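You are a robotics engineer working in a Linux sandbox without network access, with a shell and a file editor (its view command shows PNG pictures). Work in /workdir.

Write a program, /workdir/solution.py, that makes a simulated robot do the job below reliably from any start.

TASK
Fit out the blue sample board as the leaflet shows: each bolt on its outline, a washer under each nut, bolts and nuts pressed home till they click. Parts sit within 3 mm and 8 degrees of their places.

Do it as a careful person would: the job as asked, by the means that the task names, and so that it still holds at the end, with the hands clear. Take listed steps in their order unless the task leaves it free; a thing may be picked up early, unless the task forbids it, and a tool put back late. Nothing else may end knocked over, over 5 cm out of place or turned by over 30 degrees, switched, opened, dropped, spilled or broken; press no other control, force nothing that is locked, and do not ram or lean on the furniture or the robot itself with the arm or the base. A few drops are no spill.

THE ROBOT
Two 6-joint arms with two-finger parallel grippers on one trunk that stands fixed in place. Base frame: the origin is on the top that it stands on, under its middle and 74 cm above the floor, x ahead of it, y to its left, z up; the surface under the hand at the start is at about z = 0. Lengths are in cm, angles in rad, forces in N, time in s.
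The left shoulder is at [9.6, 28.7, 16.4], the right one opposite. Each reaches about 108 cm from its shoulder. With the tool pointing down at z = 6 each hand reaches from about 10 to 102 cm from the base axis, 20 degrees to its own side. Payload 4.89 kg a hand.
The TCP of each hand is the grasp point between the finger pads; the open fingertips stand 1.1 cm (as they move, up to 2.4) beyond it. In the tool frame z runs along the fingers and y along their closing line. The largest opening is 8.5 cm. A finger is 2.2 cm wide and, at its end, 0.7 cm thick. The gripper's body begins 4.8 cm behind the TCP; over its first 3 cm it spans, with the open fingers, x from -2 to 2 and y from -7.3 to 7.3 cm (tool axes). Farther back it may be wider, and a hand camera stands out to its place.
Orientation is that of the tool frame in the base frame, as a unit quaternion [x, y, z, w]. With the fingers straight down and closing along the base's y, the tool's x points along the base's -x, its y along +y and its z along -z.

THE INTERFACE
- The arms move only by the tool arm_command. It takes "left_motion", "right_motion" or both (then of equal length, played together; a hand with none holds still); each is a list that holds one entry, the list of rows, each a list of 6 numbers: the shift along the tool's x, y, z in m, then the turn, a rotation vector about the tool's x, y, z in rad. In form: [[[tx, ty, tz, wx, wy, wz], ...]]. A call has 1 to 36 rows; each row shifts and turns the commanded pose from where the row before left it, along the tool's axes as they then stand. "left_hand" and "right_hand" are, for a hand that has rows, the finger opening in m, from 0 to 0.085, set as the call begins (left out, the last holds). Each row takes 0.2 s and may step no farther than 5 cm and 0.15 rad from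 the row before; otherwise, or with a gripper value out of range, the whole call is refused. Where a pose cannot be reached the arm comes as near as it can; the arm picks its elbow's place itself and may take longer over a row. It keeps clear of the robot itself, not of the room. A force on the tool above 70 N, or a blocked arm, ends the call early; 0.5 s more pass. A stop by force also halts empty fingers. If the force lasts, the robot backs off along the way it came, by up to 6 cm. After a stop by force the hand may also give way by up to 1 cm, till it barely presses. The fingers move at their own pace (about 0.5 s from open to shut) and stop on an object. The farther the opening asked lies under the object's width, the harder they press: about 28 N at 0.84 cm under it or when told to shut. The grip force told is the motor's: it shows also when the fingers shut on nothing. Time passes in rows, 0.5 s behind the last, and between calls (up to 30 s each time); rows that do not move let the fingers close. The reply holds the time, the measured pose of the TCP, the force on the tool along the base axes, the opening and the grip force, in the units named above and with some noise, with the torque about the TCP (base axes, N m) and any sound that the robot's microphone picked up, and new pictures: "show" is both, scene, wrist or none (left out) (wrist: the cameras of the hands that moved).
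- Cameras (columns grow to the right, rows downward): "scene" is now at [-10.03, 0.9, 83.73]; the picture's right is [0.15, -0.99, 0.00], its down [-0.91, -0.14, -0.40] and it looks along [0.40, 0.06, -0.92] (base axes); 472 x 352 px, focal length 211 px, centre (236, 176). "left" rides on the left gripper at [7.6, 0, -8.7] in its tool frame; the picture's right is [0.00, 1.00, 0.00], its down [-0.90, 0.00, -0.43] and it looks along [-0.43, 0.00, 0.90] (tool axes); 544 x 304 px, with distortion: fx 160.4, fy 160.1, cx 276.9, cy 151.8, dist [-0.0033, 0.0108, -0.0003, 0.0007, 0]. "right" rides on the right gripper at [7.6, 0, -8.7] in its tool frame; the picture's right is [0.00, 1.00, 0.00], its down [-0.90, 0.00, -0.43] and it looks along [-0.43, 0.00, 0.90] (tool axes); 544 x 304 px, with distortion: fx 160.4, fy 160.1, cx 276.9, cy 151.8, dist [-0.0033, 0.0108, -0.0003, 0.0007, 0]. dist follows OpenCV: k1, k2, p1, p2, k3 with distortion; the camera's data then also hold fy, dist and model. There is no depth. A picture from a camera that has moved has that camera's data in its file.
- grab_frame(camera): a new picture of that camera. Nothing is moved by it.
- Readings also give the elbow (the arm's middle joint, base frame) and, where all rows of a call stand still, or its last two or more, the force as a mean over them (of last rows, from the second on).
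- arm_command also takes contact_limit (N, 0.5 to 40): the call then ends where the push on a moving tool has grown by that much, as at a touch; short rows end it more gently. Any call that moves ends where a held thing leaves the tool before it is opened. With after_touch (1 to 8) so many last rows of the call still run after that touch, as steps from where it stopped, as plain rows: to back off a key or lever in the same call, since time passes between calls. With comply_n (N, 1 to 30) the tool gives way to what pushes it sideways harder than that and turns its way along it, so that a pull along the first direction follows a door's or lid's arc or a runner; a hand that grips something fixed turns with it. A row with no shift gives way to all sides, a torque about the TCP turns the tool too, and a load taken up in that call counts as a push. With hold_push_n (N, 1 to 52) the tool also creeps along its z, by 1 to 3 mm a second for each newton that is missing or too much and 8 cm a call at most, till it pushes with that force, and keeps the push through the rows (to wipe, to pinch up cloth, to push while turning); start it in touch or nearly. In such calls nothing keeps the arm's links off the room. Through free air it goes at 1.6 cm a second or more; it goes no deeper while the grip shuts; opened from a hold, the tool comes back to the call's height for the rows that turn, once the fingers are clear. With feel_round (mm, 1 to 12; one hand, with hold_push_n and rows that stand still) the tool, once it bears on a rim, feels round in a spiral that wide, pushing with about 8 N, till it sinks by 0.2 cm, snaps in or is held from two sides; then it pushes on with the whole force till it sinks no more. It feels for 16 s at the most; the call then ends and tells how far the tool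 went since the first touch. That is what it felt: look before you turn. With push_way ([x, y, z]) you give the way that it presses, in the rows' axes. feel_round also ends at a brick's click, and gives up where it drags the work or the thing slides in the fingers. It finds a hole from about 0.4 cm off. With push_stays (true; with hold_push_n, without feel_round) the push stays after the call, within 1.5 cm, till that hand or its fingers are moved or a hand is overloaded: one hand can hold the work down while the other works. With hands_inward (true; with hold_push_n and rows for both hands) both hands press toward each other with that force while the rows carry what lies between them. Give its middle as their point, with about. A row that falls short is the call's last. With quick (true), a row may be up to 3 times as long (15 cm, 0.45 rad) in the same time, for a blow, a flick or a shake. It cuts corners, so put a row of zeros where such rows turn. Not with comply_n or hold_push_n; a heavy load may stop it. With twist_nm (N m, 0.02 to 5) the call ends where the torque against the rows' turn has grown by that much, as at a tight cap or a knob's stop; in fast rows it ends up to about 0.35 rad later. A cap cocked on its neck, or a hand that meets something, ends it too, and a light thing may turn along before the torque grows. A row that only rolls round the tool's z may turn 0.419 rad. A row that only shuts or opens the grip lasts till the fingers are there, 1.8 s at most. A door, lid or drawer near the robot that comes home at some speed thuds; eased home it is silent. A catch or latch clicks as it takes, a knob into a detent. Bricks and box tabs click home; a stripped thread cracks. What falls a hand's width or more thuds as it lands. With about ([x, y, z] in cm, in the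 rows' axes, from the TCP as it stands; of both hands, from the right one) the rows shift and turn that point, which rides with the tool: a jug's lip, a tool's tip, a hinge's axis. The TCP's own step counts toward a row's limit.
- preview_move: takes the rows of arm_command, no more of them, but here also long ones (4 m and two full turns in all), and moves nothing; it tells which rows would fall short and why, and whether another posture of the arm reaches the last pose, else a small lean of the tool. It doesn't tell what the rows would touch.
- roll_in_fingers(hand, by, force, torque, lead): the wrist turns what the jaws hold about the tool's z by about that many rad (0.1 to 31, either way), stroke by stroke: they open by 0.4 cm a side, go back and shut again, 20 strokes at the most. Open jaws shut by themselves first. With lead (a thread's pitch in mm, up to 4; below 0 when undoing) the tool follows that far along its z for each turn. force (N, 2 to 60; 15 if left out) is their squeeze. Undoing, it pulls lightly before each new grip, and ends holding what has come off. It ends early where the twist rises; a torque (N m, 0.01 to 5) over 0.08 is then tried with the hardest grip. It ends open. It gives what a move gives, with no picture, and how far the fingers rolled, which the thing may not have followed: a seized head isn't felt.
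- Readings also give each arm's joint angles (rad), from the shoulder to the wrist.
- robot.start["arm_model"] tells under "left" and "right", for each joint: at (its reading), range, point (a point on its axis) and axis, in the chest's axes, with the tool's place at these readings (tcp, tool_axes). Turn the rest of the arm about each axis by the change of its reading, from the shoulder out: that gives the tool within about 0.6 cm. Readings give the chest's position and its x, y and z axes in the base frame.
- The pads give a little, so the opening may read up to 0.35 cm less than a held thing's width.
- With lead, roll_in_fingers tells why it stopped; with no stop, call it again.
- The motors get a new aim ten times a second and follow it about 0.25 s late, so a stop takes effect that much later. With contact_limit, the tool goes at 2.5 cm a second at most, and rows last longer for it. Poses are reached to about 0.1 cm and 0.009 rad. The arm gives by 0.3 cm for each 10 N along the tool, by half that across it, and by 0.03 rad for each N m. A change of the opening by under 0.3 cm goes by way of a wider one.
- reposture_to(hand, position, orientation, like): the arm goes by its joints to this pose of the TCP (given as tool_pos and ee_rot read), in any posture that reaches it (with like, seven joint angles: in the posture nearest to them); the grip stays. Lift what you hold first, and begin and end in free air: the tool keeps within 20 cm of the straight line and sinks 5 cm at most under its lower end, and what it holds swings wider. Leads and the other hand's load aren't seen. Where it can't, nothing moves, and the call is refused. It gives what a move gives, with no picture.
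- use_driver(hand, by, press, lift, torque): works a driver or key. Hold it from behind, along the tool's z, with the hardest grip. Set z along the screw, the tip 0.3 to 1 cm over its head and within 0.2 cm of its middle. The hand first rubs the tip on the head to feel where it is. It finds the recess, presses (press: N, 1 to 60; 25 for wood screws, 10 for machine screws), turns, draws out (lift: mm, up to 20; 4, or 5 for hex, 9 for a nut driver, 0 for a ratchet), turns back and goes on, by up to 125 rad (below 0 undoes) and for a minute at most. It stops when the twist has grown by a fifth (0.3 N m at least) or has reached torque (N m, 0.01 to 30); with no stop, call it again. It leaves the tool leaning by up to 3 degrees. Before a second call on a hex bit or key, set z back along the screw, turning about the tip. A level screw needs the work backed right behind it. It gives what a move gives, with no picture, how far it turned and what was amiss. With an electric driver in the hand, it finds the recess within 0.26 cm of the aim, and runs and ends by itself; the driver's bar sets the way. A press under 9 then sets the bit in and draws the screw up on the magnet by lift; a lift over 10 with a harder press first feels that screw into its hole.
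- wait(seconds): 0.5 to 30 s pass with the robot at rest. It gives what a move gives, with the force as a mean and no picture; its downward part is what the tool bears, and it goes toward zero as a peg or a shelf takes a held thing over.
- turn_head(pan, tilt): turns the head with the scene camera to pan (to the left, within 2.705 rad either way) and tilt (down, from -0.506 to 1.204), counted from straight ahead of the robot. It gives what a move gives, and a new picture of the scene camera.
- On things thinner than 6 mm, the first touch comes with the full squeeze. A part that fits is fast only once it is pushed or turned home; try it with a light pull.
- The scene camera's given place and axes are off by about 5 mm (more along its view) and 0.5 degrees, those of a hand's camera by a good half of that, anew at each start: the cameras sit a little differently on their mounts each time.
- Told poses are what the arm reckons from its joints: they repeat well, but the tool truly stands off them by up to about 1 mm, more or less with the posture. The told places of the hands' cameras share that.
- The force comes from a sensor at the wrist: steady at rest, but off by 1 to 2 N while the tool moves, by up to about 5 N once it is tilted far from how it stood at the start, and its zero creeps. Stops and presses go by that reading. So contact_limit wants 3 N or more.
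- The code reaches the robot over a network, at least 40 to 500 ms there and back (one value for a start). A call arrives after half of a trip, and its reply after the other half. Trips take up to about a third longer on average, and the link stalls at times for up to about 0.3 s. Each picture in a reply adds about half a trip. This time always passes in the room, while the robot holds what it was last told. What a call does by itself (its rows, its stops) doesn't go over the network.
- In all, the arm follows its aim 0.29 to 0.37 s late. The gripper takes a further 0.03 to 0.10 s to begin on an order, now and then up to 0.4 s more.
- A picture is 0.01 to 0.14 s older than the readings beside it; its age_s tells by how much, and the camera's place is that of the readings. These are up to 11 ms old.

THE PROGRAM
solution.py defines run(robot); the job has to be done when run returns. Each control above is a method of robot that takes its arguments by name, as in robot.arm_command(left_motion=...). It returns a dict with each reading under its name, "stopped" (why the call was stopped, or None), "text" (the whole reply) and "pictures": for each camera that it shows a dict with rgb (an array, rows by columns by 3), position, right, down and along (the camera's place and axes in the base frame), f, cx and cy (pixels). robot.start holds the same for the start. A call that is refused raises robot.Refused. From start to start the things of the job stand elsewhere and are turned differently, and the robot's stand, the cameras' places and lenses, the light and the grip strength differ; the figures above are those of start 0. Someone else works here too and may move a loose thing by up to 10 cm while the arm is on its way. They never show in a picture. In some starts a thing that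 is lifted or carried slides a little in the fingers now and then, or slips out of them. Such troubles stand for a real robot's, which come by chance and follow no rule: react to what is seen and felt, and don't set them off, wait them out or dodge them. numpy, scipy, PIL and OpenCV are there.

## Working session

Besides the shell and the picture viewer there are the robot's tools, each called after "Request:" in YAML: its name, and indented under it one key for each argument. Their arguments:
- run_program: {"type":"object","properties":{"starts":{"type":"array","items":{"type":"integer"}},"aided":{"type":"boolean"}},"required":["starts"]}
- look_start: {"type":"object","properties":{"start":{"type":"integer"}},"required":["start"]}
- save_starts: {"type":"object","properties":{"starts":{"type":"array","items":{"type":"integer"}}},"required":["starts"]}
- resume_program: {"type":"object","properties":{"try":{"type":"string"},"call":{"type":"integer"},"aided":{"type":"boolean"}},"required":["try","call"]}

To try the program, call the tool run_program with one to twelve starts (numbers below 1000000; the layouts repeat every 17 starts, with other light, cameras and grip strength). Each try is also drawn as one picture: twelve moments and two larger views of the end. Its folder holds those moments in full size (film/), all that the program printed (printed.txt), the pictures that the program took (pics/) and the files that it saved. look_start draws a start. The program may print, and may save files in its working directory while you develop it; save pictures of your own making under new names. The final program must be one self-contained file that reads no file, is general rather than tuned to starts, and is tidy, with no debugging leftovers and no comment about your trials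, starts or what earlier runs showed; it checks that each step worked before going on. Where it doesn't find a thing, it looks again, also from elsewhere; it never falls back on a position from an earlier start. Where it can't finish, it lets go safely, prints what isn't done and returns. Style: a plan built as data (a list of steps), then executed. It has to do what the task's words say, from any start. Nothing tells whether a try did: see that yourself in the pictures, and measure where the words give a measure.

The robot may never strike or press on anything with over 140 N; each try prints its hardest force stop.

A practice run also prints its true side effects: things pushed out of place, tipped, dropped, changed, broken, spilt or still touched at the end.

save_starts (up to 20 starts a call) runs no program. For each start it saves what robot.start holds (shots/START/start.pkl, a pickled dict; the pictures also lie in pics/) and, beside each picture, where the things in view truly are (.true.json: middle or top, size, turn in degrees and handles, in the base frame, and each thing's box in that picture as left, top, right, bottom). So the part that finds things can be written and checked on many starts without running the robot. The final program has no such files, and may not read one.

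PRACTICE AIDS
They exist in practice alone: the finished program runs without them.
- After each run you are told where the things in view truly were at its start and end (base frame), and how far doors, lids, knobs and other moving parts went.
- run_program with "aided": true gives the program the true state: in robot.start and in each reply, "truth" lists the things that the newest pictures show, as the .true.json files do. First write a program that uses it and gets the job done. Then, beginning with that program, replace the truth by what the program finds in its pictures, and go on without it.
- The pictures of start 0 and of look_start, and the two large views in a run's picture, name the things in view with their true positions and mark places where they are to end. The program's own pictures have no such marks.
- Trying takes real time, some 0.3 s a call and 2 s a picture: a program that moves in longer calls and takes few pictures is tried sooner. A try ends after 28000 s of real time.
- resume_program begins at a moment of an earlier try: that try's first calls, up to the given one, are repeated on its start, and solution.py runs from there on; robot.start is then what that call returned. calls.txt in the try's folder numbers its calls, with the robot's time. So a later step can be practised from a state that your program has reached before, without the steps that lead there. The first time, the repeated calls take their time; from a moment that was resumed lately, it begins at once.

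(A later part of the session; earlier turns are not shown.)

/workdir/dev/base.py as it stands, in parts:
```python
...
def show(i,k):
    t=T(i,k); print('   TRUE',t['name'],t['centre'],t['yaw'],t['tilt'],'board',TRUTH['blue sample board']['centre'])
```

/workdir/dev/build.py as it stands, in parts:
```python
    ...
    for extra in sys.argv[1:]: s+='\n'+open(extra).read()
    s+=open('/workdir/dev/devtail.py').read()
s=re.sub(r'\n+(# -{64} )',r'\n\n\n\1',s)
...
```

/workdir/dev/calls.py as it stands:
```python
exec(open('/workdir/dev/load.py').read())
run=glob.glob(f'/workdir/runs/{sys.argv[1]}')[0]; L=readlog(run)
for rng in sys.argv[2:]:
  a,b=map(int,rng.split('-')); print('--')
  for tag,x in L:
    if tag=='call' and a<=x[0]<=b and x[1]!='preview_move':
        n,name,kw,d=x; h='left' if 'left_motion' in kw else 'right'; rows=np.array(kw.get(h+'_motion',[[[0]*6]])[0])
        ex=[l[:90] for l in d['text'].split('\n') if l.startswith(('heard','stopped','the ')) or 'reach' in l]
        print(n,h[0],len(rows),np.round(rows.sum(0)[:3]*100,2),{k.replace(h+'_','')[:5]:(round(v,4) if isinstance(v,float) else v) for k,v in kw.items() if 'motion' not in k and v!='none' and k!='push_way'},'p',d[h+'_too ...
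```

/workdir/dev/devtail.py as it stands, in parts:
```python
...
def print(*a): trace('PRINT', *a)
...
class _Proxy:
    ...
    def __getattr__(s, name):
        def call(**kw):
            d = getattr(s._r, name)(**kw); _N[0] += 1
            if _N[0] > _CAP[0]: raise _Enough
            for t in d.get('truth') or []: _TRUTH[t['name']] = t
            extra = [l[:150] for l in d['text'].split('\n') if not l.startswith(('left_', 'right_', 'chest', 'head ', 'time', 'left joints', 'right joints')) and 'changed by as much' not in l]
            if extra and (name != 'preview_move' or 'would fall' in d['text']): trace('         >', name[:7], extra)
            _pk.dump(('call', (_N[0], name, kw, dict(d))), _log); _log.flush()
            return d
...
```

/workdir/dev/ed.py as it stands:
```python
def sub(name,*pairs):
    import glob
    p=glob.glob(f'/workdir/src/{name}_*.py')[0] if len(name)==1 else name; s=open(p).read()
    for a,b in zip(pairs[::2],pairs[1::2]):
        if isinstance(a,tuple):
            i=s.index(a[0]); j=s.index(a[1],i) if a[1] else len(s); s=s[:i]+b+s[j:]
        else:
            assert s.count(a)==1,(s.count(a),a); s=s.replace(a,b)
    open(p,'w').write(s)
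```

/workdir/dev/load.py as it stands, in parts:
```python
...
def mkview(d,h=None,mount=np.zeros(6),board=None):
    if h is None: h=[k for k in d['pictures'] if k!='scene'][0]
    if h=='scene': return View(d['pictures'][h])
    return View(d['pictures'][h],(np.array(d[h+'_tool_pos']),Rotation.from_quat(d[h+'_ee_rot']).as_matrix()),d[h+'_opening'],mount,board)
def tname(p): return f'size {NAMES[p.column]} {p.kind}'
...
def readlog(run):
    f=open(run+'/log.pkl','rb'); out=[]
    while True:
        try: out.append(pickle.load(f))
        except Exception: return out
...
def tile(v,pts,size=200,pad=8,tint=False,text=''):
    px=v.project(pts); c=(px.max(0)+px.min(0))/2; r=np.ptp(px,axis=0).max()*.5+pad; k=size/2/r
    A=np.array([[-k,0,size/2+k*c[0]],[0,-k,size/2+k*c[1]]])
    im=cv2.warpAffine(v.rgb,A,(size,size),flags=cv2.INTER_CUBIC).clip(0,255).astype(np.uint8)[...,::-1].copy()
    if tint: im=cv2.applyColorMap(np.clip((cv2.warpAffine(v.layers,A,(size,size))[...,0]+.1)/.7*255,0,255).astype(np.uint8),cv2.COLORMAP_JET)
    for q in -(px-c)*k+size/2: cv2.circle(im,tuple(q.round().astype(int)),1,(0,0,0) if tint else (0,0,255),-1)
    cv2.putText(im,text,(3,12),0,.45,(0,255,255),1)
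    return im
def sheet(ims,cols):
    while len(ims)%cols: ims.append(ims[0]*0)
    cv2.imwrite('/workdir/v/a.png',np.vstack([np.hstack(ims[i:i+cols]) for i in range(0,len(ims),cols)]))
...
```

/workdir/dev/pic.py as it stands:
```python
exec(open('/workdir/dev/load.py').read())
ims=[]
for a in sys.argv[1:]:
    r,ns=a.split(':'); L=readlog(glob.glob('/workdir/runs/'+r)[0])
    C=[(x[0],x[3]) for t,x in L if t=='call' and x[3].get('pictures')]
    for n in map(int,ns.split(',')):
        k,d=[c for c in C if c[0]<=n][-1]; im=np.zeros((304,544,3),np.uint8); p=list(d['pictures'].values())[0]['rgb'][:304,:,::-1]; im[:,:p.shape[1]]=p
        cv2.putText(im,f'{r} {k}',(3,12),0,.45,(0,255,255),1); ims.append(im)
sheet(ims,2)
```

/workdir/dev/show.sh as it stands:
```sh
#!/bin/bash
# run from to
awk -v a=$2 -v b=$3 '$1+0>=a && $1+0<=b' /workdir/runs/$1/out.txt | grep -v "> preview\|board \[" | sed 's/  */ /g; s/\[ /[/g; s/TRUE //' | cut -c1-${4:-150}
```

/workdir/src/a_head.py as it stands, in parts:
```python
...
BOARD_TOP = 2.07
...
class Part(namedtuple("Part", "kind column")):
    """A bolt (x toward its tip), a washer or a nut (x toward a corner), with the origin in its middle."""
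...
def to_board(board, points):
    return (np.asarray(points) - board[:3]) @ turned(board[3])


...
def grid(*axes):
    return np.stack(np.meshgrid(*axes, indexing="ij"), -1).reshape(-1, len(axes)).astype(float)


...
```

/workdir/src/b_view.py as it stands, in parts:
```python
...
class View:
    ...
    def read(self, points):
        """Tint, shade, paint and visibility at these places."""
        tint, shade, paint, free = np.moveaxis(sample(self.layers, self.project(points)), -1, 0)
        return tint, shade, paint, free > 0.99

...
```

```bash
cd /workdir && dev/show.sh 015_start54 305 325 | grep -v "> arm"; python3 dev/calls.py 015_start54 323-325; dev/show.sh 015_start54 326 560 | grep "grasp\|exact\|fit the" | head -24 | cut -c1-110; dev/show.sh 015_start45 255 275 | grep -v "> arm"; grep -n "70\b.*N\|force on the tool passed\|above" runs/015_start60/out.txt | cut -c1-250; python3 dev/pic.py 015_start54:315,321 015_start45:265,272
```

```text
 307 done 1 seat [-0.01 0. 0.02] yaw 0.0 tilt 30
 307 fit the M12 bolt
 307 candidate 0.77 0.77 rival 0.59 [29.89 21.58 0.8 6.22 0.06] err [0. -0.12 0. ] yaw 2 tilt 30
 307 candidate 0.70 0.70 rival 0.57 [29.67 21.75 0.99 0.01 -0.01] err [-0.23 0.05 0.19] yaw 6 tilt 30
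 307 candidate 0.70 0.70 rival 0.78 [35.21 40.78 1.32 6.18 -0.09] err [3.24 19.53 0.52] yaw -0 tilt 30
 307 candidate 0.68 0.68 rival 0.76 [35.41 40.28 1.88 -0.16 -0.15] err [2.49 19.22 1.08] yaw -3 tilt 30
 307 candidate 0.61 0.61 rival 0.69 [29.21 22.03 1.27 3.31 0.14] err [0.62 -0.44 0.47] yaw -164 tilt 30
 307 candidate 0.61 0.61 rival 0.69 [29.1 21.84 1.12 3.25 0.15] err [0.78 -0.23 0.32] yaw -168 tilt 30
 310 grasp left 0.71 [-0.27 28.56 2.56 0.2 0.06 0. ] 2.3 [0. 0. 1.76] 0
 316 candidate 0.84 0.84 rival 0.68 [29.84 21.61 0.8 6.21 0.06] err [-0.06 -0.1 -0. ] yaw 2 tilt 30
 318 grasp left 0.84 [-0.27 28.48 2.56 0.19 0.06 -0. ] 2.3 [0. 0. 1.76] 0
 321 exact 0.79 [29.84 21.62 0.84 6.2 0.04] err [-0.05 -0.08 0.04] yaw 1 tilt 30
 325 PRINT fit the M12 bolt: the fingers don't get down beside it
--
323 l 2 [ 0.01 -0.05  0.68] {} p [29.91, 21.62, 4.62] F [-0.3, 0.5, -0.6] T [-0.13, -0.02, 0.01] o 2.27 0.0 
324 l 11 [-0.1   0.    2.07] {'conta': 5} p [29.93, 21.57, 3.91] F [0.4, 0.6, 0.0] T [-0.13, 0.02, 0.02] o 2.27 0.0 ['stopped in row 6 (left hand): touch; the c']
325 l 1 [ 0.   -0.   -0.05] {} p [29.93, 21.57, 3.92] F [0.5, -0.1, -0.2] T [-0.03, 0.04, 0.01] o 2.27 0.2 
 333 grasp left 0.7 [-0.27 28.56 2.56 0.2 0.06 0. ] 1.7 [0. 0. 1.76] 0
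 341 grasp left 0.87 [-0.27 28.46 2.56 0.2 0.06 -0. ] 1.7 [0. 0. 1.76] 0
 344 exact 0.80 [29.82 21.62 0.84 6.21 0.04] err [-0.07 -0.09 0.04] yaw 2 tilt 30
 348 PRINT fit the M12 bolt: the fingers don't get down beside it
 356 grasp left 0.98 [-0.25 28.23 2.87 0.19 0.06 0.25] 1.7 [0. 0. 2.14] 0
 364 grasp left 1.19 [-0.26 29.03 2.52 0.18 0.05 0. ] 2.3 [0.62 0. 1.74] 0
 367 exact 0.80 [29.84 21.63 0.85 6.21 0.04] err [-0.06 -0.08 0.05] yaw 2 tilt 30
 373 PRINT fit the M12 bolt: the fingers don't get down beside it
 381 grasp left 0.99 [-0.25 28.23 2.87 0.19 0.06 0.25] 1.7 [0. 0. 2.14] 0
 389 grasp left 1.38 [-0.26 29.05 2.52 0.18 0.06 -0. ] 1.7 [0.62 0. 1.76] 0
 392 exact 0.80 [29.84 21.61 0.84 6.2 0.04] err [-0.05 -0.09 0.04] yaw 1 tilt 30
 396 PRINT fit the M12 bolt: the fingers don't get down beside it
 401 fit the M10 bolt
 404 grasp left 2.12 [0.4 26.35 3.73 -0.41 -0.02 -0. ] 1.5 [0. 0. 1.5] 0
 412 grasp left 3.35 [0.4 26.9 3.75 -0.41 0.01 0. ] 2.1 [0. 0. 1.5] 0
 415 exact 0.76 [35.95 40.14 2.19 -0.01 -0.03] err [0.05 0.04 -0.11] yaw 0 tilt 10
 427 PRINT fit the M10 bolt: SLIP way
 455 grasp left 2.29 [0.27 23.34 3.77 2.54 0.01 0. ] 2.1 [0. 0. 1.89] 9
 472 grasp left 2.51 [0.27 23.39 3.79 2.54 0. 0. ] 2.1 [0. 0. 1.89] 9
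 475 exact 0.79 [32.12 35.44 1.87 5.95 -0.41] err [-0.06 -0.08 -0.13] yaw -167 tilt 143
 505 fit the M12 bolt
 508 grasp left 0.74 [-0.27 28.56 2.56 -2.94 -0.06 -0. ] 2.3 [0. 0. 1.76] 0
 517 grasp left 0.71 [-0.27 28.67 2.6 -2.93 -0.1 -0. ] 1.7 [0. 0. 1.67] 0
 520 exact 0.73 [29.94 21.6 0.86 6.21 0.08] err [0.05 -0.1 0.06] yaw 2 tilt 30
 256 done 1 seat [-0.02 -0.02 0.02] yaw 0.0 tilt 30
 256 fit the M12 bolt
 256 candidate 0.84 0.84 rival 0.67 [39.49 30.84 0.81 4.84 0.06] err [0.06 -0.01 -0.09] yaw 0 tilt 11
 256 candidate 0.67 0.67 rival 0.69 [38.83 30.92 1.24 4.57 -0.11] err [0.07 -0.67 0.34] yaw -15 tilt 11
 259 grasp right 0.95 [0.97 78.43 2.52 0.73 -0.06 -0. ] 2.3 [-0.62 0. 1.76] 0
 265 candidate 0.83 0.83 rival 0.61 [39.56 30.84 0.83 4.84 0.07] err [0.07 0.05 -0.07] yaw 1 tilt 11
 267 grasp right 1.17 [0.97 78.98 2.57 0.73 -0.07 -0. ] 2.3 [0. 0. 1.74] 0
 270 exact 0.74 [39.57 30.84 0.85 4.84 0.08] err [0.07 0.06 -0.05] yaw 1 tilt 11
 275 PRINT fit the M12 bolt: the fingers don't get down beside it
216: 670 PRINT fit the M12 washer: the fingers don't get down beside it
336:1136          > arm_com ['stops so far: 1, the hardest at 70 N', 'stopped in row 1 (right hand): the force on the tool passed its limit at 70 N (the readings are from after the stop); the commanded pose is now the me']
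337:1137          > arm_com ['stops so far: 1, the hardest at 70 N']
338:1138          > arm_com ['stops so far: 1, the hardest at 70 N']
341:1139          > arm_com ['stops so far: 1, the hardest at 70 N']
342:1140          > arm_com ['stops so far: 1, the hardest at 70 N']
343:1141          > arm_com ['stops so far: 1, the hardest at 70 N']
344:1142          > arm_com ['stops so far: 1, the hardest at 70 N']
345:1143          > arm_com ['stops so far: 1, the hardest at 70 N']
351:1144          > arm_com ['stops so far: 1, the hardest at 70 N']
352:1146          > arm_com ['stops so far: 1, the hardest at 70 N']
353:1147          > arm_com ['stops so far: 1, the hardest at 70 N']
354:1148          > arm_com ['stops so far: 1, the hardest at 70 N']
355:1150          > arm_com ['stops so far: 1, the hardest at 70 N']
356:1151          > arm_com ['stops so far: 1, the hardest at 70 N']
357:1153          > arm_com ['stops so far: 1, the hardest at 70 N']
358:1154          > arm_com ['stops so far: 1, the hardest at 70 N']
359:1156          > arm_com ['stops so far: 1, the hardest at 70 N']
360:1157          > arm_com ['stops so far: 1, the hardest at 70 N']
364:1158          > arm_com ['stops so far: 1, the hardest at 70 N']
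365:1159          > arm_com ['stops so far: 1, the hardest at 70 N']
366:1160          > arm_com ['stops so far: 1, the hardest at 70 N']
367:1161          > arm_com ['stops so far: 1, the hardest at 70 N']
368:1163          > arm_com ['stops so far: 1, the hardest at 70 N']
369:1164          > arm_com ['stops so far: 1, the hardest at 70 N']
370:1166          > arm_com ['stops so far: 1, the hardest at 70 N']
371:1167          > arm_com ['stops so far: 1, the hardest at 70 N']
372:1169          > arm_com ['stops so far: 1, the hardest at 70 N']
373:1170          > arm_com ['stops so far: 1, the hardest at 70 N']
374:1172          > arm_com ['stops so far: 1, the hardest at 70 N']
375:1173          > arm_com ['stops so far: 1, the hardest at 70 N']
380:1174          > arm_com ['stops so far: 1, the hardest at 70 N']
381:1175          > arm_com ['stops so far: 1, the hardest at 70 N']
382:1176          > arm_com ['stops so far: 1, the hardest at 70 N']
383:1177          > arm_com ['stops so far: 1, the hardest at 70 N']
384:1178          > arm_com ['stops so far: 1, the hardest at 70 N']
391:1179          > arm_com ['stops so far: 1, the hardest at 70 N']
392:1181          > arm_com ['stops so far: 1, the hardest at 70 N']
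393:1182          > arm_com ['stops so far: 1, the hardest at 70 N']
394:1184          > arm_com ['stops so far: 1, the hardest at 70 N']
395:1185          > arm_com ['stops so far: 1, the hardest at 70 N']
396:1187          > arm_com ['stops so far: 1, the hardest at 70 N']
397:1188          > arm_com ['stops so far: 1, the hardest at 70 N']
398:1190          > arm_com ['stops so far: 1, the hardest at 70 N']
399:1191          > arm_com ['stops so far: 1, the hardest at 70 N']
401:1192          > arm_com ['stops so far: 1, the hardest at 70 N']
402:1193          > arm_com ['stops so far: 1, the hardest at 70 N']
403:1194          > arm_com ['stops so far: 1, the hardest at 70 N']
404:1195          > arm_com ['stops so far: 1, the hardest at 70 N']
405:1197          > arm_com ['stops so far: 1, the hardest at 70 N']
406:1198          > arm_com ['stops so far: 1, the hardest at 70 N']
407:1200          > arm_com ['stops so far: 1, the hardest at 70 N']
408:1201          > arm_com ['stops so far: 1, the hardest at 70 N']
409:1203          > arm_com ['stops so far: 1, the hardest at 70 N']
410:1204          > arm_com ['stops so far: 1, the hardest at 70 N']
411:1206          > arm_com ['stops so far: 1, the hardest at 70 N']
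412:1207          > arm_com ['stops so far: 1, the hardest at 70 N']
417:1208          > arm_com ['stops so far: 1, the hardest at 70 N']
418:1209          > arm_com ['stops so far: 1, the hardest at 70 N']
419:1210          > arm_com ['stops so far: 1, the hardest at 70 N']
420:1211          > arm_com ['stops so far: 1, the hardest at 70 N']
421:1212          > arm_com ['stops so far: 1, the hardest at 70 N']
430:1213          > arm_com ['stops so far: 1, the hardest at 70 N']
431:1215          > arm_com ['stops so far: 1, the hardest at 70 N']
432:1216          > arm_com ['stops so far: 1, the hardest at 70 N']
433:1218          > arm_com ['stops so far: 1, the hardest at 70 N']
434:1219          > arm_com ['stops so far: 1, the hardest at 70 N']
435:1221          > arm_com ['stops so far: 1, the hardest at 70 N']
436:1222          > arm_com ['stops so far: 1, the hardest at 70 N']
437:1224          > arm_com ['stops so far: 1, the hardest at 70 N']
438:1225          > arm_com ['stops so far: 1, the hardest at 70 N']
442:1226          > arm_com ['stops so far: 1, the hardest at 70 N']
443:1227          > arm_com ['stops so far: 1, the hardest at 70 N']
444:1228          > arm_com ['stops so far: 1, the hardest at 70 N']
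445:1229          > arm_com ['stops so far: 1, the hardest at 70 N']
446:1231          > arm_com ['stops so far: 1, the hardest at 70 N']
447:1232          > arm_com ['stops so far: 1, the hardest at 70 N']
448:1234          > arm_com ['stops so far: 1, the hardest at 70 N']
449:1235          > arm_com ['stops so far: 1, the hardest at 70 N']
450:1237          > arm_com ['stops so far: 1, the hardest at 70 N']
451:1238          > arm_com ['stops so far: 1, the hardest at 70 N']
452:1240          > arm_com ['stops so far: 1, the hardest at 70 N']
453:1241          > arm_com ['stops so far: 1, the hardest at 70 N']
457:1242          > arm_com ['stops so far: 1, the hardest at 70 N']
458:1243          > arm_com ['stops so far: 1, the hardest at 70 N']
459:1244          > arm_com ['stops so far: 1, the hardest at 70 N']
460:1245          > arm_com ['stops so far: 1, the hardest at 70 N']
461:1246          > arm_com ['stops so far: 1, the hardest at 70 N']
469:1247          > arm_com ['stops so far: 1, the hardest at 70 N']
470:1249          > arm_com ['stops so far: 1, the hardest at 70 N']
471:1250          > arm_com ['stops so far: 1, the hardest at 70 N']
472:1252          > arm_com ['stops so far: 1, the hardest at 70 N']
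473:1253          > arm_com ['stops so far: 1, the hardest at 70 N']
474:1255          > arm_com ['stops so far: 1, the hardest at 70 N']
475:1256          > arm_com ['stops so far: 1, the hardest at 70 N']
476:1258          > arm_com ['stops so far: 1, the hardest at 70 N']
477:1259          > arm_com ['stops so far: 1, the hardest at 70 N']
479:1260          > arm_com ['stops so far: 1, the hardest at 70 N']
480:1261          > arm_com ['stops so far: 1, the hardest at 70 N']
481:1262          > arm_com ['stops so far: 1, the hardest at 70 N']
482:1263          > arm_com ['stops so far: 1, the hardest at 70 N']
483:1265          > arm_com ['stops so far: 1, the hardest at 70 N']
484:1266          > arm_com ['stops so far: 1, the hardest at 70 N']
485:1268          > arm_com ['stops so far: 1, the hardest at 70 N']
486:1269          > arm_com ['stops so far: 1, the hardest at 70 N']
487:1271          > arm_com ['stops so far: 1, the hardest at 70 N']
488:1272          > arm_com ['stops so far: 1, the hardest at 70 N']
489:1274          > arm_com ['stops so far: 1, the hardest at 70 N']
490:1275          > arm_com ['stops so far: 1, the hardest at 70 N']
495:1276          > arm_com ['stops so far: 1, the hardest at 70 N']
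496:1277          > arm_com ['stops so far: 1, the hardest at 70 N']
497:1278          > arm_com ['stops so far: 1, the hardest at 70 N']
498:1279          > arm_com ['stops so far: 1, the hardest at 70 N']
499:1280          > arm_com ['stops so far: 1, the hardest at 70 N']
504:1281          > arm_com ['stops so far: 1, the hardest at 70 N']
506:1285          > arm_com ['stops so far: 1, the hardest at 70 N']
507:1286          > arm_com ['stops so far: 1, the hardest at 70 N']
508:1288          > arm_com ['stops so far: 1, the hardest at 70 N']
509:1289          > arm_com ['stops so far: 1, the hardest at 70 N']
512:1292          > arm_com ['stops so far: 1, the hardest at 70 N']
513:1293          > arm_com ['stops so far: 1, the hardest at 70 N']
514:1294          > arm_com ['stops so far: 1, the hardest at 70 N']
516:1295          > arm_com ['stops so far: 1, the hardest at 70 N']
517:1296          > arm_com ['stops so far: 1, the hardest at 70 N']
518:1297          > arm_com ['stops so far: 1, the hardest at 70 N']
519:1298          > arm_com ['stops so far: 1, the hardest at 70 N']
520:1299          > arm_com ['stops so far: 1, the hardest at 70 N']
521:1300          > arm_com ['stops so far: 1, the hardest at 70 N']
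522:1301          > arm_com ['stops so far: 1, the hardest at 70 N']
523:1302          > arm_com ['stops so far: 1, the hardest at 70 N']
525:1304          > arm_com ['stops so far: 1, the hardest at 70 N']
526:1305          > arm_com ['stops so far: 1, the hardest at 70 N']
527:1306          > arm_com ['stops so far: 1, the hardest at 70 N']
529:1307          > arm_com ['stops so far: 1, the hardest at 70 N']
530:1308          > arm_com ['stops so far: 1, the hardest at 70 N']
531:1309          > arm_com ['stops so far: 1, the hardest at 70 N']
533:1310          > arm_com ['stops so far: 1, the hardest at 70 N']
535:1311          > arm_com ['stops so far: 1, the hardest at 70 N']
536:1312          > arm_com ['heard: snap', 'stops so far: 1, the hardest at 70 N']
539:1313          > arm_com ['stops so far: 1, the hardest at 70 N']
541:1314          > arm_com ['stops so far: 1, the hardest at 70 N']
542:1315          > arm_com ['stops so far: 1, the hardest at 70 N']
543:1316          > arm_com ['stops so far: 1, the hardest at 70 N']
544:1317          > arm_com ['stops so far: 1, the hardest at 70 N']
550:1318          > arm_com ['stops so far: 1, the hardest at 70 N']
552:1322          > arm_com ['stops so far: 1, the hardest at 70 N']
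553:1323          > arm_com ['stops so far: 1, the hardest at 70 N']
554:1325          > arm_com ['stops so far: 1, the hardest at 70 N']
555:1326          > arm_com ['stops so far: 1, the hardest at 70 N']
558:1329          > arm_com ['stops so far: 1, the hardest at 70 N']
559:1330          > arm_com ['stops so far: 1, the hardest at 70 N']
560:1331          > arm_com ['stops so far: 1, the hardest at 70 N']
562:1332          > arm_com ['stops so far: 1, the hardest at 70 N']
563:1333          > arm_com ['stops so far: 1, the hardest at 70 N']
564:1334          > arm_com ['stops so far: 1, the hardest at 70 N']
565:1335          > arm_com ['stops so far: 1, the hardest at 70 N']
566:1336          > arm_com ['stops so far: 1, the hardest at 70 N']
567:1337          > arm_com ['stops so far: 1, the hardest at 70 N']
569:1339          > arm_com ['stops so far: 1, the hardest at 70 N']
570:1340          > arm_com ['stops so far: 1, the hardest at 70 N']
< truncated lines 211-738 >
...est at 70 N']
1297:1958          > arm_com ['stops so far: 2, the hardest at 70 N']
1298:1960          > arm_com ['stops so far: 2, the hardest at 70 N']
1299:1961          > arm_com ['stops so far: 2, the hardest at 70 N']
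1300:1963          > arm_com ['stops so far: 2, the hardest at 70 N']
1301:1964          > arm_com ['stops so far: 2, the hardest at 70 N']
1302:1965          > arm_com ['stops so far: 2, the hardest at 70 N']
1303:1967          > arm_com ['stops so far: 2, the hardest at 70 N']
1304:1968          > arm_com ['stops so far: 2, the hardest at 70 N']
1305:1970          > arm_com ['stops so far: 2, the hardest at 70 N']
1306:1971          > arm_com ['stops so far: 2, the hardest at 70 N']
1307:1973          > arm_com ['stops so far: 2, the hardest at 70 N']
1308:1974          > arm_com ['stops so far: 2, the hardest at 70 N']
1309:1976          > arm_com ['stops so far: 2, the hardest at 70 N']
1310:1977          > arm_com ['stops so far: 2, the hardest at 70 N']
1312:1978          > arm_com ['stops so far: 2, the hardest at 70 N']
1313:1979          > arm_com ['stops so far: 2, the hardest at 70 N']
1314:1980          > arm_com ['stops so far: 2, the hardest at 70 N']
1315:1981          > arm_com ['stops so far: 2, the hardest at 70 N']
1316:1983          > arm_com ['stops so far: 2, the hardest at 70 N']
1317:1984          > arm_com ['stops so far: 2, the hardest at 70 N']
1318:1986          > arm_com ['stops so far: 2, the hardest at 70 N']
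1319:1987          > arm_com ['stops so far: 2, the hardest at 70 N']
1320:1989          > arm_com ['stops so far: 2, the hardest at 70 N']
1321:1990          > arm_com ['stops so far: 2, the hardest at 70 N']
1322:1992          > arm_com ['stops so far: 2, the hardest at 70 N']
1323:1993          > arm_com ['stops so far: 2, the hardest at 70 N']
1326:1994          > arm_com ['stops so far: 2, the hardest at 70 N']
1328:1998          > arm_com ['stops so far: 2, the hardest at 70 N']
1329:1999          > arm_com ['stops so far: 2, the hardest at 70 N']
1330:2001          > arm_com ['stops so far: 2, the hardest at 70 N']
1331:2002          > arm_com ['stops so far: 2, the hardest at 70 N']
1333:2003          > arm_com ['stops so far: 2, the hardest at 70 N']
1334:2004          > arm_com ['stops so far: 2, the hardest at 70 N']
1335:2005          > arm_com ['stops so far: 2, the hardest at 70 N']
1336:2006          > arm_com ['stops so far: 2, the hardest at 70 N']
1337:2007          > arm_com ['stops so far: 2, the hardest at 70 N']
1338:2008          > arm_com ['stops so far: 2, the hardest at 70 N']
1339:2010          > arm_com ['stops so far: 2, the hardest at 70 N']
1340:2011          > arm_com ['stops so far: 2, the hardest at 70 N']
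1341:2013          > arm_com ['stops so far: 2, the hardest at 70 N']
1342:2014          > arm_com ['stops so far: 2, the hardest at 70 N']
1343:2016          > arm_com ['stops so far: 2, the hardest at 70 N']
1344:2017          > arm_com ['stops so far: 2, the hardest at 70 N']
1346:2018          > arm_com ['stops so far: 2, the hardest at 70 N']
1347:2020          > arm_com ['stops so far: 2, the hardest at 70 N']
1348:2021          > arm_com ['stops so far: 2, the hardest at 70 N']
1349:2022          > arm_com ['stops so far: 2, the hardest at 70 N']
1350:2023          > arm_com ['stops so far: 2, the hardest at 70 N']
1351:2024          > arm_com ['stops so far: 2, the hardest at 70 N']
1352:2025          > arm_com ['stops so far: 2, the hardest at 70 N']
1353:2026          > arm_com ['stops so far: 2, the hardest at 70 N']
1354:2027          > arm_com ['stops so far: 2, the hardest at 70 N']
1355:2029          > arm_com ['stops so far: 2, the hardest at 70 N']
1356:2030          > arm_com ['stops so far: 2, the hardest at 70 N']
1357:2032          > arm_com ['stops so far: 2, the hardest at 70 N']
1358:2033          > arm_com ['stops so far: 2, the hardest at 70 N']
1359:2035          > arm_com ['stops so far: 2, the hardest at 70 N']
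1360:2036          > arm_com ['stops so far: 2, the hardest at 70 N']
1362:2037          > arm_com ['stops so far: 2, the hardest at 70 N']
1363:2039          > arm_com ['stops so far: 2, the hardest at 70 N']
1364:2040          > arm_com ['stops so far: 2, the hardest at 70 N']
1365:2041          > arm_com ['stops so far: 2, the hardest at 70 N']
1366:2042          > arm_com ['stops so far: 2, the hardest at 70 N']
1367:2043          > arm_com ['stops so far: 2, the hardest at 70 N']
1368:2044          > arm_com ['stops so far: 2, the hardest at 70 N']
1369:2045          > arm_com ['stops so far: 2, the hardest at 70 N']
1370:2046          > arm_com ['stops so far: 2, the hardest at 70 N']
1371:2048          > arm_com ['stops so far: 2, the hardest at 70 N']
1372:2049          > arm_com ['stops so far: 2, the hardest at 70 N']
1373:2051          > arm_com ['stops so far: 2, the hardest at 70 N']
1374:2052          > arm_com ['stops so far: 2, the hardest at 70 N']
1375:2054          > arm_com ['stops so far: 2, the hardest at 70 N']
1376:2055          > arm_com ['stops so far: 2, the hardest at 70 N']
1378:2056          > arm_com ['stops so far: 2, the hardest at 70 N']
1379:2058          > arm_com ['stops so far: 2, the hardest at 70 N']
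1380:2059          > arm_com ['stops so far: 2, the hardest at 70 N']
1381:2060          > arm_com ['stops so far: 2, the hardest at 70 N']
1382:2061          > arm_com ['stops so far: 2, the hardest at 70 N']
1383:2062          > arm_com ['stops so far: 2, the hardest at 70 N']
1384:2063          > arm_com ['stops so far: 2, the hardest at 70 N']
1385:2064          > arm_com ['stops so far: 2, the hardest at 70 N']
1386:2065          > arm_com ['stops so far: 2, the hardest at 70 N']
1387:2067          > arm_com ['stops so far: 2, the hardest at 70 N']
1388:2068          > arm_com ['stops so far: 2, the hardest at 70 N']
1389:2070          > arm_com ['stops so far: 2, the hardest at 70 N']
1390:2071          > arm_com ['stops so far: 2, the hardest at 70 N']
1391:2073          > arm_com ['stops so far: 2, the hardest at 70 N']
1392:2074          > arm_com ['stops so far: 2, the hardest at 70 N']
1393:2075          > arm_com ['stops so far: 2, the hardest at 70 N']
1394:2077          > arm_com ['stops so far: 2, the hardest at 70 N']
1395:2078          > arm_com ['stops so far: 2, the hardest at 70 N']
1396:2080          > arm_com ['stops so far: 2, the hardest at 70 N']
1397:2081          > arm_com ['stops so far: 2, the hardest at 70 N']
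1398:2083          > arm_com ['stops so far: 2, the hardest at 70 N']
1399:2084          > arm_com ['stops so far: 2, the hardest at 70 N']
1400:2086          > arm_com ['stops so far: 2, the hardest at 70 N']
1401:2087          > arm_com ['stops so far: 2, the hardest at 70 N']
1403:2088          > arm_com ['stops so far: 2, the hardest at 70 N']
1404:2089          > arm_com ['stops so far: 2, the hardest at 70 N']
1405:2090          > arm_com ['stops so far: 2, the hardest at 70 N']
1406:2091          > arm_com ['stops so far: 2, the hardest at 70 N']
1407:2093          > arm_com ['stops so far: 2, the hardest at 70 N']
1408:2094          > arm_com ['stops so far: 2, the hardest at 70 N']
1409:2096          > arm_com ['stops so far: 2, the hardest at 70 N']
1410:2097          > arm_com ['stops so far: 2, the hardest at 70 N']
1411:2099          > arm_com ['stops so far: 2, the hardest at 70 N']
1412:2100          > arm_com ['stops so far: 2, the hardest at 70 N']
1413:2102          > arm_com ['stops so far: 2, the hardest at 70 N']
1414:2103          > arm_com ['stops so far: 2, the hardest at 70 N']
1416:2104          > arm_com ['stops so far: 2, the hardest at 70 N']
1418:2108          > arm_com ['stops so far: 2, the hardest at 70 N']
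1419:2109          > arm_com ['stops so far: 2, the hardest at 70 N']
1420:2111          > arm_com ['stops so far: 2, the hardest at 70 N']
1421:2112          > arm_com ['stops so far: 2, the hardest at 70 N']
1427:2117          > arm_com ['stops so far: 2, the hardest at 70 N']
1428:2118          > arm_com ['stops so far: 2, the hardest at 70 N']
1429:2119          > arm_com ['stops so far: 2, the hardest at 70 N']
1432:2120          > arm_com ['stops so far: 2, the hardest at 70 N']
1433:2121          > arm_com ['stops so far: 2, the hardest at 70 N']
1434:2122          > arm_com ['stops so far: 2, the hardest at 70 N']
1435:2123          > arm_com ['stops so far: 2, the hardest at 70 N']
1436:2124          > arm_com ['stops so far: 2, the hardest at 70 N']
1437:2125          > arm_com ['stops so far: 2, the hardest at 70 N']
1438:2127          > arm_com ['stops so far: 2, the hardest at 70 N']
1439:2128          > arm_com ['stops so far: 2, the hardest at 70 N']
1440:2130          > arm_com ['stops so far: 2, the hardest at 70 N']
1441:2131          > arm_com ['stops so far: 2, the hardest at 70 N']
1442:2133          > arm_com ['stops so far: 2, the hardest at 70 N']
1443:2134          > arm_com ['stops so far: 2, the hardest at 70 N']
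1447:2135          > arm_com ['stops so far: 2, the hardest at 70 N']
1448:2137          > arm_com ['stops so far: 2, the hardest at 70 N']
1449:2138          > arm_com ['stops so far: 2, the hardest at 70 N']
1450:2139          > arm_com ['stops so far: 2, the hardest at 70 N']
1451:2140          > arm_com ['stops so far: 2, the hardest at 70 N']
1452:2141          > arm_com ['stops so far: 2, the hardest at 70 N']
1453:2142          > arm_com ['stops so far: 2, the hardest at 70 N']
1454:2143          > arm_com ['stops so far: 2, the hardest at 70 N']
1455:2144          > arm_com ['stops so far: 2, the hardest at 70 N']
1456:2146          > arm_com ['stops so far: 2, the hardest at 70 N']
1457:2147          > arm_com ['stops so far: 2, the hardest at 70 N']
1458:2149          > arm_com ['stops so far: 2, the hardest at 70 N']
1459:2150          > arm_com ['stops so far: 2, the hardest at 70 N']
1460:2152          > arm_com ['stops so far: 2, the hardest at 70 N']
1461:2153          > arm_com ['stops so far: 2, the hardest at 70 N']
1465:2154          > arm_com ['stops so far: 2, the hardest at 70 N']
1466:2156          > arm_com ['stops so far: 2, the hardest at 70 N']
1467:2157          > arm_com ['stops so far: 2, the hardest at 70 N']
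1468:2158          > arm_com ['stops so far: 2, the hardest at 70 N']
1469:2159          > arm_com ['stops so far: 2, the hardest at 70 N']
1470:2160          > arm_com ['stops so far: 2, the hardest at 70 N']
1471:2161          > arm_com ['stops so far: 2, the hardest at 70 N']
1472:2162          > arm_com ['stops so far: 2, the hardest at 70 N']
1473:2163          > arm_com ['stops so far: 2, the hardest at 70 N']
1474:2165          > arm_com ['stops so far: 2, the hardest at 70 N']
1475:2166          > arm_com ['stops so far: 2, the hardest at 70 N']
1476:2168          > arm_com ['stops so far: 2, the hardest at 70 N']
1477:2169          > arm_com ['stops so far: 2, the hardest at 70 N']
1478:2171          > arm_com ['stops so far: 2, the hardest at 70 N']
1479:2172          > arm_com ['stops so far: 2, the hardest at 70 N']
1483:2173          > arm_com ['stops so far: 2, the hardest at 70 N']
1484:2175          > arm_com ['stops so far: 2, the hardest at 70 N']
1485:2176          > arm_com ['stops so far: 2, the hardest at 70 N']
1486:2177          > arm_com ['stops so far: 2, the hardest at 70 N']
1487:2178          > arm_com ['stops so far: 2, the hardest at 70 N']
1488:2179          > arm_com ['stops so far: 2, the hardest at 70 N']
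1489:2180          > arm_com ['stops so far: 2, the hardest at 70 N']
1490:2181          > arm_com ['stops so far: 2, the hardest at 70 N']
1491:2182          > arm_com ['stops so far: 2, the hardest at 70 N']
1492:2184          > arm_com ['stops so far: 2, the hardest at 70 N']
1493:2185          > arm_com ['stops so far: 2, the hardest at 70 N']
1494:2187          > arm_com ['stops so far: 2, the hardest at 70 N']
1495:2188          > arm_com ['stops so far: 2, the hardest at 70 N']
1496:2190          > arm_com ['stops so far: 2, the hardest at 70 N']
1497:2191          > arm_com ['stops so far: 2, the hardest at 70 N']
1504:2192          > arm_com ['stops so far: 2, the hardest at 70 N']
1505:2194          > arm_com ['stops so far: 2, the hardest at 70 N']
1506:2195          > arm_com ['stops so far: 2, the hardest at 70 N']
1507:2197          > arm_com ['stops so far: 2, the hardest at 70 N']
1508:2198          > arm_com ['stops so far: 2, the hardest at 70 N']
1509:2200          > arm_com ['stops so far: 2, the hardest at 70 N']
1510:2201          > arm_com ['stops so far: 2, the hardest at 70 N']
1511:2203          > arm_com ['stops so far: 2, the hardest at 70 N']
1512:2204          > arm_com ['stops so far: 2, the hardest at 70 N']
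1514:2205          > arm_com ['stops so far: 2, the hardest at 70 N']
1515:2206          > arm_com ['stops so far: 2, the hardest at 70 N']
1516:2207          > arm_com ['stops so far: 2, the hardest at 70 N']
1517:2208          > arm_com ['stops so far: 2, the hardest at 70 N']
1518:2210          > arm_com ['stops so far: 2, the hardest at 70 N']
1519:2211          > arm_com ['stops so far: 2, the hardest at 70 N']
1520:2213          > arm_com ['stops so far: 2, the hardest at 70 N']
1521:2214          > arm_com ['stops so far: 2, the hardest at 70 N']
1522:2216          > arm_com ['stops so far: 2, the hardest at 70 N']
1523:2217          > arm_com ['stops so far: 2, the hardest at 70 N']
1524:2219          > arm_com ['stops so far: 2, the hardest at 70 N']
1525:2220          > arm_com ['stops so far: 2, the hardest at 70 N']
1528:2221          > arm_com ['stops so far: 2, the hardest at 70 N']
1529:2222          > arm_com ['stops so far: 2, the hardest at 70 N']
1530:2223          > arm_com ['stops so far: 2, the hardest at 70 N']
1531:2224          > arm_com ['stops so far: 2, the hardest at 70 N']
1533:2228          > arm_com ['stops so far: 2, the hardest at 70 N']
1534:2229          > arm_com ['stops so far: 2, the hardest at 70 N']
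1535:2231          > arm_com ['stops so far: 2, the hardest at 70 N']
1536:2232          > arm_com ['stops so far: 2, the hardest at 70 N']
1547:2242          > arm_com ['stops so far: 2, the hardest at 70 N']
1548:2243          > arm_com ['stops so far: 2, the hardest at 70 N']
1549:2244          > arm_com ['stops so far: 2, the hardest at 70 N']
1552:2245          > arm_com ['stops so far: 2, the hardest at 70 N']
1553:2246          > arm_com ['stops so far: 2, the hardest at 70 N']
1554:2247          > arm_com ['stops so far: 2, the hardest at 70 N']
1555:2248          > arm_com ['stops so far: 2, the hardest at 70 N']
1556:2249          > arm_com ['stops so far: 2, the hardest at 70 N']
1558:2250          > arm_com ['stops so far: 2, the hardest at 70 N']
1559:2251          > arm_com ['stops so far: 2, the hardest at 70 N']
1560:2252          > arm_com ['stops so far: 2, the hardest at 70 N']
```

View /workdir/v/a.png

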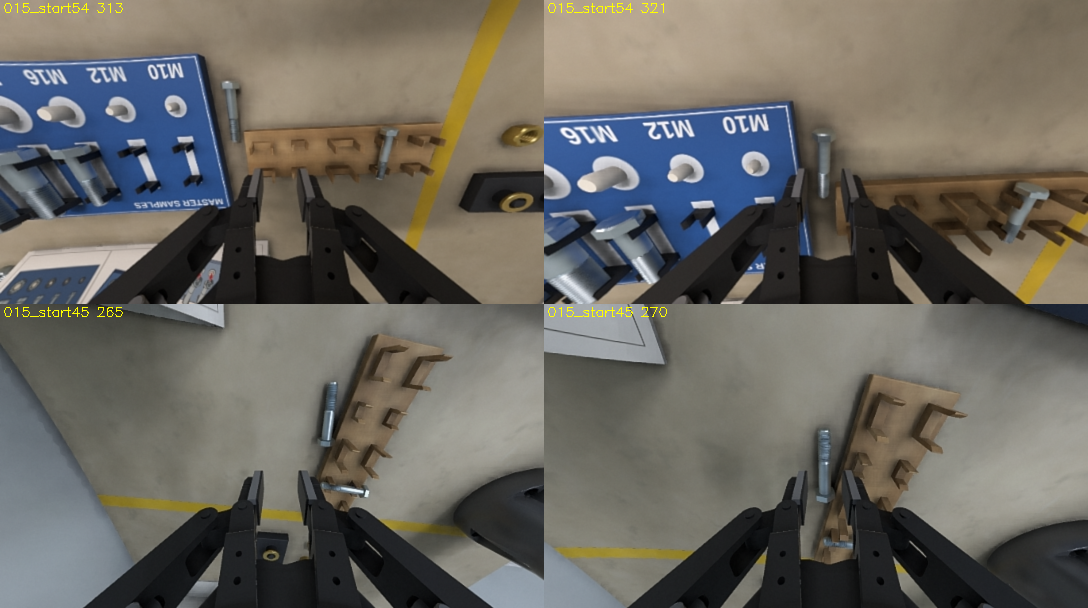

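```bash
cd /workdir && python3 - <<'E'
exec(open('dev/ed.py').read())
sub('dev/devtail.py',"'left joints', 'right joints'))","'left joints', 'right joints', 'stops so far'))")
sub('dev/show.sh','grep -v "> preview','grep -v "stops so far\\|> preview')
E
cat > dev/crop2.py <<'E'
# RUN:call:kind:col -> the last 3 pictures before the call, round the part's true place
exec(open('/workdir/dev/load.py').read())
ims=[]; last=None
for a in sys.argv[1:]:
    r,n,kind,c=a.split(':'); p=Part(kind,int(c)); M={}; T={}; P=[]
    if r!=last: L=readlog('/workdir/runs/'+r); last=r
    for tag,x in L:
        if tag=='mount': M[x[0]]=x[1]
        if tag=='call':
            if x[0]>int(n): break
            for t in x[3].get('truth') or []: T[t['name']]=t
            if x[3].get('pictures'): P.append(x[3])
    t=T[tname(p)]; c=np.array(t['centre']); b=T['blue sample board']; print(a,c,'tilt',t['tilt'],'yaw',t['yaw'],'board',to_board(np.array([*b['centre'][:2],BOARD_TOP,np.radians(b['yaw'])]),c).round(1))
    for d in P[-3::2]:
        h=list(d['pictures'])[0]; ims.append(tile(mkview(d,h,M[h]),c+grid([-1,1],[-1,1],[0])*(4 if kind=='bolt' else 2.2),170,2,text=f'{r[9:]} {p}'))
sheet(ims,6)
E
python3 dev/crop2.py 015_start52:245:bolt:1 015_start54:1538:nut:0 015_start56:163:bolt:3 015_start58:128:bolt:4 015_start58:1558:nut:2 015_start60:519:washer:2 015_start60:668:washer:1 015_start59:792:washer:1 015_start60:754:washer:0; grep -h upright runs/015*/out.txt | awk '{print $3}' | sort | uniq -c | tr -s ' \n' ' '
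```

```text
015_start52:245:bolt:1 [54.7 36.1  0.8] tilt 30 yaw 114.0 board [-23.5  17.1  -1.3]
015_start54:1538:nut:0 [40.3 -6.6  3. ] tilt 90 yaw 65.0 board [9.5 6.9 0.9]
015_start56:163:bolt:3 [23.3 14.4  1.3] tilt 150 yaw -83.0 board [-2.5 11.8 -0.8]
015_start58:128:bolt:4 [39.3 -4.4  5.4] tilt 37 yaw 95.0 board [12.2  3.5  3.3]
015_start58:1558:nut:2 [ 42.3 -10.6   1.3] tilt 40 yaw -147.0 board [17.9  7.3 -0.8]
015_start60:519:washer:2 [ 40.9 -38.    1.7] tilt 180 yaw 155.0 board [41.   7.4 -0.4]
015_start60:668:washer:1 [29.3  7.6  2.2] tilt 0 yaw -104.0 board [-4.6 -4.2  0.1]
015_start59:792:washer:1 [ 33.6 -15.6   0.1] tilt 180 yaw 89.0 board [18.1  2.  -2. ]
015_start60:754:washer:0 [ 42.5 -37.5   1.6] tilt 0 yaw -99.0 board [40.5  9.  -0.5]
 1 0.10 2 0.11 1 0.12 1 0.13 3 0.15 2 0.17 1 0.18 1 0.19 1 0.21 1 0.22 1 0.23 2 0.24 1 0.25 2 0.27 2 0.28 1 0.29 1 0.30 3 0.31 1 0.32 1 0.34 2 0.35 1 0.36 2 0.37 6 0.38 6 0.39 6 0.40 5 0.41 3 0.42 2 0.43 1 0.44 1 0.45 2 0.47 3 0.48 9 0.49 3 0.50 5 0.51 3 0.52 4 0.53 3 0.54 2 0.55 3 0.56 1 0.57 1 0.60 1 0.61 1 0.63 2 0.64 1 0.65 1 0.72 1 0.74 1 0.75 1 0.76 3 0.77 1 0.78 1 0.79 1 0.82 1 0.83 2 0.84 2 0.85 2 0.86 3 0.87 1 0.88 1 0.89 
```

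View /workdir/v/a.png

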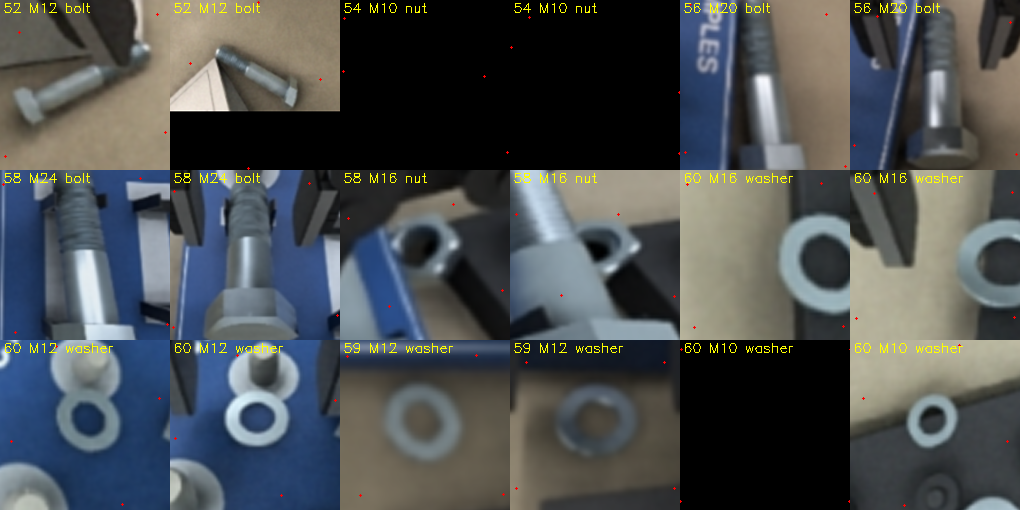

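```bash
cd /workdir && dev/show.sh 015_start58 120 150 100 | grep -v "cand\|> arm"; for a in "60 510 521" "60 545 556" "60 580 594" "60 660 670" "59 785 797" "60 1125 1135"; do set -- $a; dev/show.sh 015_start$1 $2 $3 110 | grep -v "cand\|> arm\|PRINT"; done; python3 dev/calls.py 015_start60 520-520 669-669 1134-1137 | cut -c1-150;  python3 dev/calls.py 015_start59 793-795 | cut -c1-150
```

```text
 121 grasp right -0.13 [0.58 48.42 6. 2.48 0.09 0. ] 3.5 [0. 0. 1.26] 0
 124 exact 0.42 [39.39 -4.31 4.64 3.05 0.09] err [-0.08 -0.09 -0.76] yaw -10 tilt 37
 132 grip 2.28 miss [0.01 0.02 -0.11] F [0. -2.2 0.4]
 142 over seat [-0.07 -0.39 4.03] yaw 6.0 tilt 35 F [-0.1 0.3 -4.5]
 145 slide -0.12 0.0 0.3
 146 slide -0.02 -0.02 0.3
 147 slide 0.15 -0.01 0.7
 148 slide 0.25 -0.04 0.6
 149 slide 0.34 0.01 1.1
 150 slide 0.44 -0.01 0.7
 150 PRINT fit the M24 bolt: its head doesn't meet the clip
 512 grasp right 0.84 [-0.27 34.63 3.32 1.84 0. 0. ] 4.1 [0. 0. 1.67] 0
 515 exact 0.91 [42.92 -38.35 1.55 0. 0. ] err [0.02 0.05 -0.15] yaw 0 tilt 180
 547 grasp right 0.84 [-0.27 32.55 3.42 1.84 0. 0. ] 4.1 [0. 0. 1.67] 0
 550 exact 0.91 [40.91 -37.96 1.61 0. 0. ] err [0.01 0.04 -0.09] yaw -0 tilt 180
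 582 grasp right 0.84 [-0.29 29.95 3.37 1.86 0. 0. ] 4.1 [0. 0. 1.67] 0
 585 exact 0.90 [38.51 -37.89 1.61 0. 0. ] err [0.01 0.01 -0.09] yaw -0 tilt 180
 594 grip 0.0 miss [-0.33 0.06 0.73] F [-3. 0.2 14.7]
 663 grasp right -0.33 [0.89 53.2 4.38 1.21 0. 0. ] 3.5 [0. 0. 2.24] 0
 666 exact 0.87 [29.31 7.63 2.08 0. 0. ] err [0.01 0.03 -0.12] yaw 0 tilt 0
 788 grasp left -0.16 [-0.91 62.46 2.31 2.48 0. 0. ] 3.5 [0. 0. 2.18] 0
 791 exact 0.79 [33.62 -15.6 0.12 0. 0. ] err [0.02 -0. 0.02] yaw -0 tilt 180
 797 grip 0.0 miss [-0.02 0.01 0.04] F [0.4 -0.9 6.9]
1128 grasp right 0.55 [0.91 52.74 4.38 -2.48 0. 0. ] 3.5 [0. 0. 2.24] 0
1132 exact 0.83 [27.75 7.86 2.21 0. 0. ] err [-0.05 0.06 0.01] yaw 0 tilt 0
--
520 r 6 [ 0.07 -0.13  1.03] {'conta': 5} p [42.92, -38.32, 4.15] F [0.1, -0.4, 3.3] T [0.07, 0.15, 0.0] o 4.32 0.3 ['stopped in row 4 (right hand): to
--
669 r 6 [0.02 0.01 1.16] {'conta': 5} p [29.26, 7.61, 5.1] F [-1.1, -1.4, 0.1] T [0.1, 0.0, -0.04] o 3.44 0.0 ['stopped in row 5 (right hand): touch; 
--
1134 r 2 [ 0.01 -0.02  0.62] {} p [27.76, 7.85, 5.53] F [0.7, -0.4, 0.5] T [0.04, 0.12, 0.0] o 3.48 0.1 
1135 r 6 [ 0.01 -0.01  1.15] {'conta': 5} p [27.75, 7.83, 4.42] F [1.6, 0.0, 1.7] T [-0.06, 0.31, 0.02] o 3.48 0.1 
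1136 r 3 [0. 0. 0.] {'hand': 0.0} p [27.8, 7.88, 4.74] F [0.3, -2.6, 6.0] T [0.07, 0.08, -0.02] o 2.16 0.0 ['stopped in row 1 (right hand): the force 
1137 r 1 [0. 0. 0.] {'show': 'wrist'} p [27.71, 7.89, 4.76] F [0.2, -2.1, 5.8] T [-0.02, 0.04, -0.04] o 2.12 0.0 
--
793 l 2 [ 0.01 -0.05  0.66] {} p [33.66, -15.61, 3.43] F [0.1, -1.4, -0.4] T [0.2, 0.01, 0.0] o 3.48 0.1 
794 l 6 [-0.01  0.04  1.12] {'conta': 5} p [33.6, -15.59, 2.35] F [-0.5, -1.4, 0.5] T [0.2, -0.06, 0.0] o 3.48 0.1 
795 l 3 [0. 0. 0.] {'hand': 0.0} p [33.66, -15.6, 2.64] F [0.2, -1.0, 6.9] T [0.23, -0.1, -0.01] o 0.0 12.0 
```

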